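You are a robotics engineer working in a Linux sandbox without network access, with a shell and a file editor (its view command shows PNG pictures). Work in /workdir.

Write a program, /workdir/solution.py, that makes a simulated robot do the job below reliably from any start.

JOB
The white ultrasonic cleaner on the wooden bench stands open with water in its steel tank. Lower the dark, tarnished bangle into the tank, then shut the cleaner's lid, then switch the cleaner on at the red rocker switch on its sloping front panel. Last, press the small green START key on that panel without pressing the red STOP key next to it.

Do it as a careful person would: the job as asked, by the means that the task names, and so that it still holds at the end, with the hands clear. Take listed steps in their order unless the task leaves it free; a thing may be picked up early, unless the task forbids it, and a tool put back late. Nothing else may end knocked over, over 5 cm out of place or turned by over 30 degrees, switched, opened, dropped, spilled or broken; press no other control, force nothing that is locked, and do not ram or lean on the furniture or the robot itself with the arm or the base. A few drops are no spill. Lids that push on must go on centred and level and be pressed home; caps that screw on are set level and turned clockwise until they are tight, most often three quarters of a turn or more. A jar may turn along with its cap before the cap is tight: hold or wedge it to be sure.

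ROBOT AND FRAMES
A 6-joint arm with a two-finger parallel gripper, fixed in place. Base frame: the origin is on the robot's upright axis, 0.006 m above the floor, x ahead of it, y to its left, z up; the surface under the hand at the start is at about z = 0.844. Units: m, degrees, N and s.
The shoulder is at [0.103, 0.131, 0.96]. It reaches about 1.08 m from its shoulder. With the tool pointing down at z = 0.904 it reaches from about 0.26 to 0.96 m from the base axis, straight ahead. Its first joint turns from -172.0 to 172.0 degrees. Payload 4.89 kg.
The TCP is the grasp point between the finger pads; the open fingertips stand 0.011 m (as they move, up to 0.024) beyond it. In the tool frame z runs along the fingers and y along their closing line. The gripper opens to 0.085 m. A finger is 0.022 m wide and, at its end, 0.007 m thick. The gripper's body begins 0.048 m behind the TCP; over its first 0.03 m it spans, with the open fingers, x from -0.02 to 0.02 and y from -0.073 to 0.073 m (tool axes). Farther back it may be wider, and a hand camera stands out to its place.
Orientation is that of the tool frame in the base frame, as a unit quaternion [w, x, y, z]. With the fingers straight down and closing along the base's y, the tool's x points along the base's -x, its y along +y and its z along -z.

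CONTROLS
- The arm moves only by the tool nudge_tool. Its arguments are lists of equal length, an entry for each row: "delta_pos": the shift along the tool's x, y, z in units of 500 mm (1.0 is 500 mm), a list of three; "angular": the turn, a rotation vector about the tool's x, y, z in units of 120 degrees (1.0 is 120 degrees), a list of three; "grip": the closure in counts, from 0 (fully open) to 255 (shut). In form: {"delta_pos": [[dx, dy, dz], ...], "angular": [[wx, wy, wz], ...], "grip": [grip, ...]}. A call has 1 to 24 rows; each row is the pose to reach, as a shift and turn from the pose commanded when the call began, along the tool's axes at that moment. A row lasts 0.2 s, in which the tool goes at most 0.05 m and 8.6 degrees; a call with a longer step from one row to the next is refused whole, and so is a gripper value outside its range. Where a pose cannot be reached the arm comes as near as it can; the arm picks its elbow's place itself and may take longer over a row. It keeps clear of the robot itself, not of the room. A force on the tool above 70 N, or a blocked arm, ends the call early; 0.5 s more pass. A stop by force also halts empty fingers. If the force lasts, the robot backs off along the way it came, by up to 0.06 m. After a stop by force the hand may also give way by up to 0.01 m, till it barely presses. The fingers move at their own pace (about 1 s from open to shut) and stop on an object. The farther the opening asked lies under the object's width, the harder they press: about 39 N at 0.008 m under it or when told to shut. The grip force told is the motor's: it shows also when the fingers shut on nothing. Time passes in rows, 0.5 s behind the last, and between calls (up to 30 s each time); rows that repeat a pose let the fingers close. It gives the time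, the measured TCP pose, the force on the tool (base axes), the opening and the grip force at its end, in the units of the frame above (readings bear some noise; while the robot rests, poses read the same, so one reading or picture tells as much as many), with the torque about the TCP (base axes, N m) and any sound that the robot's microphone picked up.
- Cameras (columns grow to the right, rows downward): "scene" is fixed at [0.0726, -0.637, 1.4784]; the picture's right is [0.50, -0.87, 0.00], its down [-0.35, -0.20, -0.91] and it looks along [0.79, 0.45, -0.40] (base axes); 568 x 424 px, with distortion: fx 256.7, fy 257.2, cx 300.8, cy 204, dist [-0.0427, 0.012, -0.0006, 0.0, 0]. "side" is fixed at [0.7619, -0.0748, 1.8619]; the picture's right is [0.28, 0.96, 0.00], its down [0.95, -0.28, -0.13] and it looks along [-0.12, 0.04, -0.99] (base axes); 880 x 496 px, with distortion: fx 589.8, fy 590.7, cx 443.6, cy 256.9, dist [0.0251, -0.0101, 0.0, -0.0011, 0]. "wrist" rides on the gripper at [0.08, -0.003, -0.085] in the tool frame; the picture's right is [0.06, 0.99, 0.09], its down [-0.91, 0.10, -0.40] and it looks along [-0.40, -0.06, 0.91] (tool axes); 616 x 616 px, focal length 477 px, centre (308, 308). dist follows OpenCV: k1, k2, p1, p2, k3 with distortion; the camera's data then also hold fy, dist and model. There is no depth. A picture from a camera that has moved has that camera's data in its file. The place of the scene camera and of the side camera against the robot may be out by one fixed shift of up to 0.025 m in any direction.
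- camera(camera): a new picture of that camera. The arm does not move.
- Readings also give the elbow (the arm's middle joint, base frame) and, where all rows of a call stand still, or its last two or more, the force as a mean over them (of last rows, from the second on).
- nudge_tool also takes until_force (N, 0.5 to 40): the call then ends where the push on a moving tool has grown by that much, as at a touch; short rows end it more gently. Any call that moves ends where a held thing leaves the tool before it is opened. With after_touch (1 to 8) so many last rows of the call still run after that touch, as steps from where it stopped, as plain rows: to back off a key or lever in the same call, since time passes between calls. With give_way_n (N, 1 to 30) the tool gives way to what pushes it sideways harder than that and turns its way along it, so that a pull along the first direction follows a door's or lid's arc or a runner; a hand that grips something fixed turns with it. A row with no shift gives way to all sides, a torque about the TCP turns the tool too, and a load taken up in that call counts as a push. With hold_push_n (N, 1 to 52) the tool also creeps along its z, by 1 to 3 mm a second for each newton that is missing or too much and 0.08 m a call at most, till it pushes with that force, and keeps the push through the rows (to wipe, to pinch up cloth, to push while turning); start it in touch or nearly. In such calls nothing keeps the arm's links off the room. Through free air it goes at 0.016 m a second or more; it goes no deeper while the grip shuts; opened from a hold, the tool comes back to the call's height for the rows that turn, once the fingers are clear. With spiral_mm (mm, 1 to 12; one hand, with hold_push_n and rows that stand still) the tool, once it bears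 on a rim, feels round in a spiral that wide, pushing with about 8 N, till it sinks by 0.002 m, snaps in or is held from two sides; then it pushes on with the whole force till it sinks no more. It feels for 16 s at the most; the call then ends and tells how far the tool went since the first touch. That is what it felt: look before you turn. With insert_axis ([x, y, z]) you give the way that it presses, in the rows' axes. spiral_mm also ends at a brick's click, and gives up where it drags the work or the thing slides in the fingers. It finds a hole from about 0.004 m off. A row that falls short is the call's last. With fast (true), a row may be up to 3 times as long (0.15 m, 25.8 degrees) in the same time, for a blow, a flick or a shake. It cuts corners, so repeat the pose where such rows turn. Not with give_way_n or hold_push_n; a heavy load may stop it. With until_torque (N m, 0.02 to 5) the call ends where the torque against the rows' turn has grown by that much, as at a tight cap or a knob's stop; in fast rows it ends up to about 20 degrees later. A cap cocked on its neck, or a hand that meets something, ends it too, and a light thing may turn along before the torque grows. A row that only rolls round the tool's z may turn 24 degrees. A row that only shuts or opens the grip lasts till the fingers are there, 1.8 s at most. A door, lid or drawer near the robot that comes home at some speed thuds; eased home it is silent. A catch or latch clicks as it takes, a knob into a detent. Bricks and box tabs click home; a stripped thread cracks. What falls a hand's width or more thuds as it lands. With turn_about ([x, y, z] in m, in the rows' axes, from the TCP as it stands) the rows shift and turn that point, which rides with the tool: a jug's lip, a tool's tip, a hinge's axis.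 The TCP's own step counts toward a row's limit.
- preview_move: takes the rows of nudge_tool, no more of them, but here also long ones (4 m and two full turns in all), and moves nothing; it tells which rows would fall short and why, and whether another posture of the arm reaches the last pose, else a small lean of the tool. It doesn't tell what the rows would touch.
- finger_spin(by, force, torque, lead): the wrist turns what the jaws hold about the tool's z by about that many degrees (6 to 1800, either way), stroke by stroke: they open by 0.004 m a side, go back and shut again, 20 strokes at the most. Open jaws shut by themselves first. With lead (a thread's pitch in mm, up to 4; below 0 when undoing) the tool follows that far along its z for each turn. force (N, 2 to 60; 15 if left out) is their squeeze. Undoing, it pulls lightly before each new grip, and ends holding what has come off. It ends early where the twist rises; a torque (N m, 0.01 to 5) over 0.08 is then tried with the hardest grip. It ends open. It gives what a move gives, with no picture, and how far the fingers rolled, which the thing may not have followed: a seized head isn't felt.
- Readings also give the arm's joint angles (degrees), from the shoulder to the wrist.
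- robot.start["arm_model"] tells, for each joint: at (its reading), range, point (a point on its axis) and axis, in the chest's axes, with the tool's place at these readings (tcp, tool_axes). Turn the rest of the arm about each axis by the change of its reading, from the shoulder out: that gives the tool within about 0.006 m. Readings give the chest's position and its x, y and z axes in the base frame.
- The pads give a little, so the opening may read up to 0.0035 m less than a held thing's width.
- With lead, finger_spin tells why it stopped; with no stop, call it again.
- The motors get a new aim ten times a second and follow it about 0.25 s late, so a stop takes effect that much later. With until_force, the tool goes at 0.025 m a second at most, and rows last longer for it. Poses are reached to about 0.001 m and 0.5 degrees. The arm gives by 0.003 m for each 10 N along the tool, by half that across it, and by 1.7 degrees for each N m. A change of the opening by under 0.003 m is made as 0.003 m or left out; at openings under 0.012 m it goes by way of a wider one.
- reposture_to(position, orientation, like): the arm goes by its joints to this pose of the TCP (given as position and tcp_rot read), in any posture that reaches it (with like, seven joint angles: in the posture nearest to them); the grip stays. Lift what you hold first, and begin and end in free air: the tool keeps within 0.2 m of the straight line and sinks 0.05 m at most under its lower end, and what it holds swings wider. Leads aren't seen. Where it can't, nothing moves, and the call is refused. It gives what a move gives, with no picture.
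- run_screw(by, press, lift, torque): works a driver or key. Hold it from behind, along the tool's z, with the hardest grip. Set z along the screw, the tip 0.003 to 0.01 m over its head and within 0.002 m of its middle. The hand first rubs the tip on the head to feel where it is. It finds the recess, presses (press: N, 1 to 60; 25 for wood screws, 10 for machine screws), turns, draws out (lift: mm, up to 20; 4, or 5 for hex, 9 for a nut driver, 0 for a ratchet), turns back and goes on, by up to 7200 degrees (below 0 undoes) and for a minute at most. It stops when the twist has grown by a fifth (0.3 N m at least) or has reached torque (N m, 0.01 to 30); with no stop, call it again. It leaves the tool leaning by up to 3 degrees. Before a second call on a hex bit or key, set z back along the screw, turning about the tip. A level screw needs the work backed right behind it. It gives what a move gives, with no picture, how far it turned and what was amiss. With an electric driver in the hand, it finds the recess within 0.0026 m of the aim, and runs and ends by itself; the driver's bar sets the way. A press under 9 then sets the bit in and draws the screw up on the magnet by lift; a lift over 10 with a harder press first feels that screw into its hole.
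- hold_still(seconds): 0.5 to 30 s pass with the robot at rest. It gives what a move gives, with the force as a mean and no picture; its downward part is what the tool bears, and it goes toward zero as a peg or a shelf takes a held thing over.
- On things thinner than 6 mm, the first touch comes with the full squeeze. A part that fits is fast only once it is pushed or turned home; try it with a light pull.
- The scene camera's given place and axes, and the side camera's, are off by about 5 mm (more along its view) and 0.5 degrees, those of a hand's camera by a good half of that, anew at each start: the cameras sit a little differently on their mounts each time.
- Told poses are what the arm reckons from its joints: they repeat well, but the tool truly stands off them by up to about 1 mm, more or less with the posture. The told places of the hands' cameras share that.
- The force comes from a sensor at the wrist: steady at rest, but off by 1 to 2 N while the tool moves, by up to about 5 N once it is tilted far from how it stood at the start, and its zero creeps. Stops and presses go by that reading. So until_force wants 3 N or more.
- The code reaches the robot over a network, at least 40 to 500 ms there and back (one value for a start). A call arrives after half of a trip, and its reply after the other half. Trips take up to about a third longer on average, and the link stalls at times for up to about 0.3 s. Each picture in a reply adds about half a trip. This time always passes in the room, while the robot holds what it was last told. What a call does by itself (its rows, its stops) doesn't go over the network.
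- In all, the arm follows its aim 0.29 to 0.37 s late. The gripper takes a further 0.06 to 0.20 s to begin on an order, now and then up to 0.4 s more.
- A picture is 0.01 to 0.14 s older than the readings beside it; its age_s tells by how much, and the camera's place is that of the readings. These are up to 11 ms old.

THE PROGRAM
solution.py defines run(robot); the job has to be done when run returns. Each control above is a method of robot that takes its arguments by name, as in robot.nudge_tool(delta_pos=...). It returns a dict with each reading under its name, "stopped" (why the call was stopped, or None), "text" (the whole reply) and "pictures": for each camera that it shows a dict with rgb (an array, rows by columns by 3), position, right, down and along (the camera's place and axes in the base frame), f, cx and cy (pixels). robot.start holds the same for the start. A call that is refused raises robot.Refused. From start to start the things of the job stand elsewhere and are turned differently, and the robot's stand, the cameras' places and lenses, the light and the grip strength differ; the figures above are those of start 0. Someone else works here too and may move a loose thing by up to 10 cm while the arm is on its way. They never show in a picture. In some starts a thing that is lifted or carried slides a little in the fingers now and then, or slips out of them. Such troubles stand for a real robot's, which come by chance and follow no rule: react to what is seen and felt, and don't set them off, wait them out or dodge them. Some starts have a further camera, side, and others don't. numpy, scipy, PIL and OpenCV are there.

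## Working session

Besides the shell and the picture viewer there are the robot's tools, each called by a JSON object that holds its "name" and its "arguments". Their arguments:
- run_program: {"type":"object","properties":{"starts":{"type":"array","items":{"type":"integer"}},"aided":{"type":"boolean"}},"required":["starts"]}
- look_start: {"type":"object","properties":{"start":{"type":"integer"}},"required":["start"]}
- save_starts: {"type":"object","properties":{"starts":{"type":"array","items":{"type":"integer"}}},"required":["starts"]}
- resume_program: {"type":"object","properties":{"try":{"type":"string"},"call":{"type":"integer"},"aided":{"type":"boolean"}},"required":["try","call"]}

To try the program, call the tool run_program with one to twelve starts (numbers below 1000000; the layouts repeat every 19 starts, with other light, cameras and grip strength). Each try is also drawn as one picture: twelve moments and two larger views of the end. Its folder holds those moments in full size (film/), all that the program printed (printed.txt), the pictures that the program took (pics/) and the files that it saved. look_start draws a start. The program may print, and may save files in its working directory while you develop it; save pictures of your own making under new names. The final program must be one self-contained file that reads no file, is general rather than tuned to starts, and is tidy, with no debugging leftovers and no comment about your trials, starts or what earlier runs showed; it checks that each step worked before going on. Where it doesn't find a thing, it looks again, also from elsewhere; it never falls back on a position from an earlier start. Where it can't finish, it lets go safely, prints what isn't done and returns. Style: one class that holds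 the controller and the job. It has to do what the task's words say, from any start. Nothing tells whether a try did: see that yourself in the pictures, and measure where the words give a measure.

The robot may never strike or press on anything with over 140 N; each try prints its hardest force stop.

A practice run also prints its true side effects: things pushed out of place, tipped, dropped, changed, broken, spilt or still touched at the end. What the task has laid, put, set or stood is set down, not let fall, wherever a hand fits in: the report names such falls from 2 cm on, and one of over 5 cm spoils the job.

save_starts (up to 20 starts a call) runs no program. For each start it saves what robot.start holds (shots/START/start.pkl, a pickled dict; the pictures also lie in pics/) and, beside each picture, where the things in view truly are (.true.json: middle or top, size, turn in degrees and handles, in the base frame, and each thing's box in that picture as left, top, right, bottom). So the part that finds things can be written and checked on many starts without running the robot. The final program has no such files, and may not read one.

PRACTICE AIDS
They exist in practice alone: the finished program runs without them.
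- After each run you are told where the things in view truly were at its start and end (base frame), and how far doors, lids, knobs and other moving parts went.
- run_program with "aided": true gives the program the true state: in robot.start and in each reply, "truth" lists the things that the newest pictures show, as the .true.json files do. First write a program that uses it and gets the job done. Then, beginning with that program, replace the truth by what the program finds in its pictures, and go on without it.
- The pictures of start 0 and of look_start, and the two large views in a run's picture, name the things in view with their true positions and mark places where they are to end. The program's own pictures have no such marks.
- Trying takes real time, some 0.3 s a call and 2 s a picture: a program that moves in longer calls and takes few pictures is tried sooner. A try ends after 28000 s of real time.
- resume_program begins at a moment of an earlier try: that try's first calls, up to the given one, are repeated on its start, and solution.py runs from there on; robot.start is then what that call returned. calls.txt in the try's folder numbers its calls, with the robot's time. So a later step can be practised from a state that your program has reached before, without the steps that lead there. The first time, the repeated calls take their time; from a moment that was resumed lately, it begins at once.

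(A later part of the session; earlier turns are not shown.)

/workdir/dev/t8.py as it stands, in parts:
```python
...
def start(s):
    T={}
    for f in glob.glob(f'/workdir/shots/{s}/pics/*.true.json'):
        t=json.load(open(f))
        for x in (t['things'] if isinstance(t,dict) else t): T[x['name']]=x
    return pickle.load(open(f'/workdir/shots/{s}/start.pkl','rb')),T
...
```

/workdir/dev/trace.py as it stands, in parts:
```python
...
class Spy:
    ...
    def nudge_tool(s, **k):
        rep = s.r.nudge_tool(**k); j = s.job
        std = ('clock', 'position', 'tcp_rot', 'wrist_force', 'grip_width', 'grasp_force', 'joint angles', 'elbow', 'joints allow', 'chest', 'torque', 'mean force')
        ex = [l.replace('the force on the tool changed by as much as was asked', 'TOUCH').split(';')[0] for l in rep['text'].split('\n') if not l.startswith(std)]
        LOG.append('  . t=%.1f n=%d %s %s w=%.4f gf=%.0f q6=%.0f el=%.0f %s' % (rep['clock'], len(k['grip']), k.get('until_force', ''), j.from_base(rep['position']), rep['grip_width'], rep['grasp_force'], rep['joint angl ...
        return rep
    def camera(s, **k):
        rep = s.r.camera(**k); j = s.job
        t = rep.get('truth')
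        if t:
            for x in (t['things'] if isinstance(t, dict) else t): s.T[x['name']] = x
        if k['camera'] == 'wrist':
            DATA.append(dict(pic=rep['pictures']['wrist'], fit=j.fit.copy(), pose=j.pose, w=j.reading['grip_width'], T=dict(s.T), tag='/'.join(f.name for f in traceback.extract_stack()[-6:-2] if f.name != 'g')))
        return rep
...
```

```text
truly, at the start (base frame, m): bangle middle [0.879, -0.26, 0.864], turned -174.0 degrees; cleaner tank top [0.721, -0.029, 0.89], turned 45.0 degrees; ultrasonic cleaner lid middle [0.663, 0.029, 1.051], turned to 88.4 degrees (shut 0.0, open 100.0); ultrasonic cleaner power switch middle [0.742, -0.181, 0.899], turned to -7.0 degrees (shut -7.0, open 7.0); ultrasonic cleaner start key middle [0.783, -0.161, 0.891], slid to -0.0 (shut 0.0, open 0.003); ultrasonic cleaner stop key middle [0.815, -0.13, 0.891], slid to -0.0 (shut 0.0, open 0.003); foil press lever middle [0.445, -0.418, 1.138], turned to -0.0 degrees (shut 0.0, open 70.0); foil press ram middle [0.483, -0.4, 0.983], slid to -0.0 (shut 0.0, open 0.042)
truly, at the end (base frame, m): bangle middle [0.718, -0.026, 0.898], turned -171.0 degrees; cleaner tank top [0.721, -0.029, 0.89], turned 45.0 degrees; ultrasonic cleaner lid middle [0.719, -0.028, 0.97], turned to -0.0 degrees (shut 0.0, open 100.0); ultrasonic cleaner power switch middle [0.742, -0.181, 0.9], turned to 7.0 degrees (shut -7.0, open 7.0); ultrasonic cleaner start key middle [0.783, -0.161, 0.891], slid to -0.0 (shut 0.0, open 0.003); ultrasonic cleaner stop key middle [0.815, -0.13, 0.891], slid to -0.0 (shut 0.0, open 0.003); ultrasonic cleaner timer dial middle [0.867, -0.063, 0.909], turned to 0.0 degrees (shut 0.0, open 60.0); pricing gun print key middle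 [0.71, -0.314, 0.903], slid to -0.0 (shut 0.0, open 0.003); pricing gun middle [0.71, -0.337, 0.878], turned 178.0 degrees; water jug middle [1.053, -0.256, 0.931], turned 51.0 degrees; foil press power switch middle [0.558, -0.249, 0.92], turned to -7.0 degrees (shut -7.0, open 7.0); brooch box middle [1.095, -0.113, 0.875], turned 38.0 degrees; jewellery tray middle [0.947, -0.435, 0.863], turned 26.0 degrees; foil press ram middle [0.483, -0.4, 0.983], slid to -0.0 (shut 0.0, open 0.042); brooch box middle [1.188, -0.195, 0.875], turned 31.0 degrees; foil press bed middle [0.483, -0.4, 0.891], slid to -0.0 (shut 0.0, open 0.007)
truly, parts that move: ultrasonic cleaner lid turns from 0 (shut) to 100 (open) degrees: 88.4 at the start, -0 to 88.4 on the way, -0 at the end; ultrasonic cleaner power switch turns from -7 (shut) to 7 (open) degrees: -7 at the start, -7 to 7 on the way, 7 at the end; ultrasonic cleaner start key slides from 0 (shut) to 3 (open) mm: -0 at the start, -0 to 1.5 on the way, -0 at the end; ultrasonic cleaner stop key slides from 0 (shut) to 3 (open) mm: -0 at the start, -0 to -0 on the way, -0 at the end; foil press lever turns from 0 (shut) to 70 (open) degrees: -0 at the start, -0 to -0 on the way, -0 at the end; foil press ram slides from 0 (shut) to 42 (open) mm: -0 at the start, -0 to -0 on the way, -0 at the end; ultrasonic cleaner timer dial turns from 0 (shut) to 60 (open) degrees: 0 at the start, 0 to 0 on the way, 0 at the end; pricing gun print key slides from 0 (shut) to 3 (open) mm: -0 at the start, -0 to -0 on the way, -0 at the end
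Done: the bangle is in the tank, the lid is shut and the cleaner is running.

start 901234: the program ran to its end; ended at 124 s after 64 calls; force stops 0; side effects: none; picture: runs/015_start901234/film.png
truly, at the start (base frame, m): bangle middle [0.819, -0.183, 0.856], turned 127.0 degrees; cleaner tank top [0.718, 0.01, 0.882], turned 45.0 degrees; ultrasonic cleaner lid middle [0.654, 0.074, 1.043], turned to 94.2 degrees (shut 0.0, open 100.0); ultrasonic cleaner power switch middle [0.739, -0.143, 0.891], turned to -7.0 degrees (shut -7.0, open 7.0); ultrasonic cleaner start key middle [0.78, -0.122, 0.883], slid to -0.0 (shut 0.0, open 0.003); ultrasonic cleaner stop key middle [0.812, -0.091, 0.883], slid to -0.0 (shut 0.0, open 0.003); foil press power switch middle [0.555, -0.21, 0.912], turned to -7.0 degrees (shut -7.0, open 7.0); foil press lever middle [0.441, -0.379, 1.13], turned to -0.0 degrees (shut 0.0, open 70.0)
truly, at the end (base frame, m): bangle middle [0.713, 0.012, 0.89], turned 143.0 degrees; cleaner tank top [0.718, 0.01, 0.882], turned 45.0 degrees; ultrasonic cleaner lid middle [0.716, 0.011, 0.962], turned to -0.0 degrees (shut 0.0, open 100.0); ultrasonic cleaner power switch middle [0.738, -0.142, 0.892], turned to 7.0 degrees (shut -7.0, open 7.0); ultrasonic cleaner start key middle [0.78, -0.122, 0.883], slid to -0.0 (shut 0.0, open 0.003); ultrasonic cleaner stop key middle [0.812, -0.091, 0.883], slid to -0.0 (shut 0.0, open 0.003); ultrasonic cleaner timer dial middle [0.864, -0.025, 0.901], turned to 0.0 degrees (shut 0.0, open 60.0); pricing gun print key middle [0.758, -0.285, 0.895], slid to -0.0 (shut 0.0, open 0.003); pricing gun middle [0.747, -0.306, 0.87], turned 153.0 degrees; water jug middle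 [1.053, -0.195, 0.923], turned 5.0 degrees; foil press power switch middle [0.555, -0.21, 0.912], turned to -7.0 degrees (shut -7.0, open 7.0); brooch box middle [1.088, -0.072, 0.867], turned 42.0 degrees; jewellery tray middle [0.957, -0.383, 0.855], turned 100.0 degrees; foil press ram middle [0.479, -0.361, 0.975], slid to -0.0 (shut 0.0, open 0.042); brooch box middle [1.174, -0.151, 0.867], turned 50.0 degrees; foil press bed middle [0.479, -0.361, 0.883], slid to -0.0 (shut 0.0, open 0.007)
truly, parts that move: ultrasonic cleaner lid turns from 0 (shut) to 100 (open) degrees: 94.2 at the start, -0 to 94.2 on the way, -0 at the end; ultrasonic cleaner power switch turns from -7 (shut) to 7 (open) degrees: -7 at the start, -7 to 7 on the way, 7 at the end; ultrasonic cleaner start key slides from 0 (shut) to 3 (open) mm: -0 at the start, -0 to 2.4 on the way, -0 at the end; ultrasonic cleaner stop key slides from 0 (shut) to 3 (open) mm: -0 at the start, -0 to -0 on the way, -0 at the end; foil press power switch turns from -7 (shut) to 7 (open) degrees: -7 at the start, -7 to -7 on the way, -7 at the end; foil press lever turns from 0 (shut) to 70 (open) degrees: -0 at the start, -0 to -0 on the way, -0 at the end; ultrasonic cleaner timer dial turns from 0 (shut) to 60 (open) degrees: 0 at the start, 0 to 0 on the way, 0 at the end; pricing gun print key slides from 0 (shut) to 3 (open) mm: -0 at the start, -0 to -0 on the way, -0 at the end
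Done: the bangle is in the tank, the lid is shut and the cleaner is running.
```

```bash
cd /workdir && cp solution.py dev/final_v1.py && tail -8 runs/015_start77345/calls.txt && cat > solution.py <<'EOF'
import numpy as np, cv2
def run(robot):
    d = np.array([-0.4226, 0, 0.9063]); p0 = np.array(robot.start['position'])
    for i in range(20):
        r = robot.nudge_tool(delta_pos=[(d * 0.001 / 0.5).tolist()], angular=[[0, 0, 0]], grip=[255])
        c = robot.camera(camera='wrist'); t = c['truth']; t = t['things'] if isinstance(t, dict) else t
        k = [x for x in t if 'start key' in x['name']]
        if i == 0: print(k)
        print(i + 1, np.round(1000 * (np.array(r['position']) - p0), 1), r['wrist_force'], r['grip_width'], [{a: b for a, b in x.items() if a in ('centre', 'slid', 'at', 'joint', 'position')} for x in k])
        if np.linalg.norm(r['wrist_force']) > 32: break
EOF
python3 -c "import solution"
```

```text
57 109.8 s camera
58 111.0 s nudge_tool
59 112.8 s nudge_tool
60 114.4 s nudge_tool
61 119.3 s nudge_tool
62 120.3 s nudge_tool
63 122.1 s nudge_tool
64 122.4 s camera
```

{"name": "resume_program", "arguments": {"try": "015_start77345", "call": 60, "aided": true}}

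```text
start 77345: the program ran to its end; ended at 141 s after 40 calls; force stops 0; side effects: sonic bath start is still touched; picture: runs/016_start77345/film.png
truly, at the start (base frame, m): bangle middle [0.879, -0.26, 0.864], turned -174.0 degrees; cleaner tank top [0.721, -0.029, 0.89], turned 45.0 degrees; ultrasonic cleaner lid middle [0.663, 0.029, 1.051], turned to 88.4 degrees (shut 0.0, open 100.0); ultrasonic cleaner power switch middle [0.742, -0.181, 0.899], turned to -7.0 degrees (shut -7.0, open 7.0); ultrasonic cleaner start key middle [0.783, -0.161, 0.891], slid to -0.0 (shut 0.0, open 0.003); ultrasonic cleaner stop key middle [0.815, -0.13, 0.891], slid to -0.0 (shut 0.0, open 0.003); foil press lever middle [0.445, -0.418, 1.138], turned to -0.0 degrees (shut 0.0, open 70.0); foil press ram middle [0.483, -0.4, 0.983], slid to -0.0 (shut 0.0, open 0.042)
truly, at the end (base frame, m): bangle middle [0.718, -0.026, 0.898], turned -171.0 degrees; cleaner tank top [0.721, -0.029, 0.89], turned 45.0 degrees; ultrasonic cleaner lid middle [0.719, -0.028, 0.97], turned to -0.0 degrees (shut 0.0, open 100.0); ultrasonic cleaner power switch middle [0.742, -0.181, 0.9], turned to 7.0 degrees (shut -7.0, open 7.0); ultrasonic cleaner start key middle [0.783, -0.16, 0.888], slid to 0.003 (shut 0.0, open 0.003); ultrasonic cleaner stop key middle [0.815, -0.13, 0.891], slid to -0.0 (shut 0.0, open 0.003); ultrasonic cleaner timer dial middle [0.867, -0.063, 0.909], turned to 0.0 degrees (shut 0.0, open 60.0); pricing gun print key middle [0.71, -0.314, 0.903], slid to -0.0 (shut 0.0, open 0.003); pricing gun middle [0.71, -0.337, 0.878], turned 178.0 degrees; foil press power switch middle [0.558, -0.249, 0.92], turned to -7.0 degrees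 (shut -7.0, open 7.0); water jug middle [1.053, -0.256, 0.931], turned 51.0 degrees; brooch box middle [1.095, -0.113, 0.875], turned 38.0 degrees; jewellery tray middle [0.947, -0.435, 0.863], turned 26.0 degrees; foil press bed middle [0.483, -0.4, 0.891], slid to -0.0 (shut 0.0, open 0.007); foil press ram middle [0.483, -0.4, 0.983], slid to -0.0 (shut 0.0, open 0.042); brooch box middle [1.188, -0.195, 0.875], turned 31.0 degrees
truly, parts that move: ultrasonic cleaner lid turns from 0 (shut) to 100 (open) degrees: 88.4 at the start, -0 to 88.4 on the way, -0 at the end; ultrasonic cleaner power switch turns from -7 (shut) to 7 (open) degrees: -7 at the start, -7 to 7 on the way, 7 at the end; ultrasonic cleaner start key slides from 0 (shut) to 3 (open) mm: -0 at the start, -0 to 3 on the way, 3 at the end; ultrasonic cleaner stop key slides from 0 (shut) to 3 (open) mm: -0 at the start, -0 to -0 on the way, -0 at the end; foil press lever turns from 0 (shut) to 70 (open) degrees: -0 at the start, -0 to -0 on the way, -0 at the end; foil press ram slides from 0 (shut) to 42 (open) mm: -0 at the start, -0 to -0 on the way, -0 at the end; ultrasonic cleaner timer dial turns from 0 (shut) to 60 (open) degrees: 0 at the start, 0 to 0 on the way, 0 at the end; pricing gun print key slides from 0 (shut) to 3 (open) mm: -0 at the start, -0 to -0 on the way, -0 at the end
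[{'name': 'ultrasonic cleaner start key', 'centre': [0.783, -0.161, 0.891], 'handles': [[0.784, -0.162, 0.894]], 'moves': 'slides', 'axis': [-0.3, 0.3, -0.9], 'now': -0.0, 'shut_open': [0.0, 0.003]}]
1 [ 0.1  0.2 -0.8] [0.4, 0.1, 0.8] 0.0 [{'centre': [0.783, -0.161, 0.891]}]
2 [ 0.   1.5 -1.9] [0.4, 0.5, 0.4] 0.0 [{'centre': [0.783, -0.161, 0.891]}]
3 [-1.   1.2 -2.9] [0.5, 0.3, 0.8] 0.0 [{'centre': [0.783, -0.161, 0.891]}]
4 [-1.   1.6 -3.8] [0.7, 0.2, 0.7] 0.0 [{'centre': [0.783, -0.161, 0.891]}]
5 [-1.   1.6 -3.9] [0.8, 0.2, 0.6] 0.0 [{'centre': [0.783, -0.161, 0.891]}]
6 [-1.5  2.1 -4.2] [0.4, -0.1, 3.3] 0.0 [{'centre': [0.783, -0.16, 0.89]}]
7 [-1.5  1.9 -5.1] [-0.2, 0.5, 3.7] 0.0 [{'centre': [0.783, -0.16, 0.889]}]
8 [-1.4  2.1 -5.5] [-0.2, -1.9, 3.7] 0.0 [{'centre': [0.783, -0.16, 0.889]}]
9 [-1.6  2.2 -5.8] [2.9, 0.0, 4.0] 0.0 [{'centre': [0.783, -0.16, 0.889]}]
10 [-2.1  2.5 -6.5] [2.3, -1.8, 4.8] 0.0 [{'centre': [0.783, -0.16, 0.888]}]
11 [-2.1  2.5 -6.6] [2.7, -2.3, 6.0] 0.0 [{'centre': [0.783, -0.16, 0.888]}]
12 [-2.1  2.5 -6.6] [2.4, -2.3, 7.9] 0.0 [{'centre': [0.783, -0.16, 0.888]}]
13 [-2.2  2.5 -6.7] [2.0, -2.0, 10.0] 0.0 [{'centre': [0.783, -0.16, 0.888]}]
14 [-2.3  2.6 -6.7] [4.9, -2.2, 11.1] 0.0 [{'centre': [0.783, -0.16, 0.888]}]
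15 [-2.3  2.6 -6.7] [4.3, -4.3, 13.1] 0.0 [{'centre': [0.783, -0.16, 0.888]}]
16 [-2.3  2.6 -6.7] [4.3, -4.4, 12.7] 0.0 [{'centre': [0.783, -0.16, 0.888]}]
17 [-2.3  2.6 -6.8] [4.2, -4.6, 14.9] 0.0 [{'centre': [0.783, -0.16, 0.888]}]
18 [-2.4  2.7 -6.7] [6.5, -4.7, 16.3] 0.0 [{'centre': [0.783, -0.16, 0.888]}]
19 [-2.4  2.7 -6.8] [6.2, -6.7, 17.8] 0.0 [{'centre': [0.783, -0.16, 0.888]}]
20 [-2.4  2.7 -6.8] [6.0, -6.6, 19.7] 0.0 [{'centre': [0.783, -0.16, 0.888]}]
```

```bash
cd /workdir && cp dev/final_v1.py solution.py && cmp solution.py runs/015_start110/solution.py && python3 -c "import solution" && python3 - <<'EOF'
import glob, cv2, numpy as np
rows=[]
for s in (112,115):
    fs=sorted(glob.glob(f'runs/015_start{s}/pics/*wrist.png'))
    print(len(fs))
    fs=fs[8:20]
    ims=[cv2.resize(cv2.imread(f),(200,200)) for f in fs]
    for im,f in zip(ims,fs): cv2.putText(im,f'{s} '+f[-13:-10],(4,14),0,0.45,(0,0,255),1)
    rows+= [np.hstack(ims[:6]),np.hstack(ims[6:])]
ims=[]
for d in sorted(glob.glob('runs/015_start*')):
    im=cv2.resize(cv2.imread(sorted(glob.glob(d+'/pics/*wrist.png'))[-1])[60:500,60:560],(200,176)); cv2.putText(im,d.split('start')[1],(4,14),0,0.45,(0,0,255),1); ims.append(im)
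rows+=[np.hstack(ims[:6]),np.hstack(ims[6:])]
cv2.imwrite('viz/chk.jpg',np.vstack(rows))
EOF
```

```text
24
24
```

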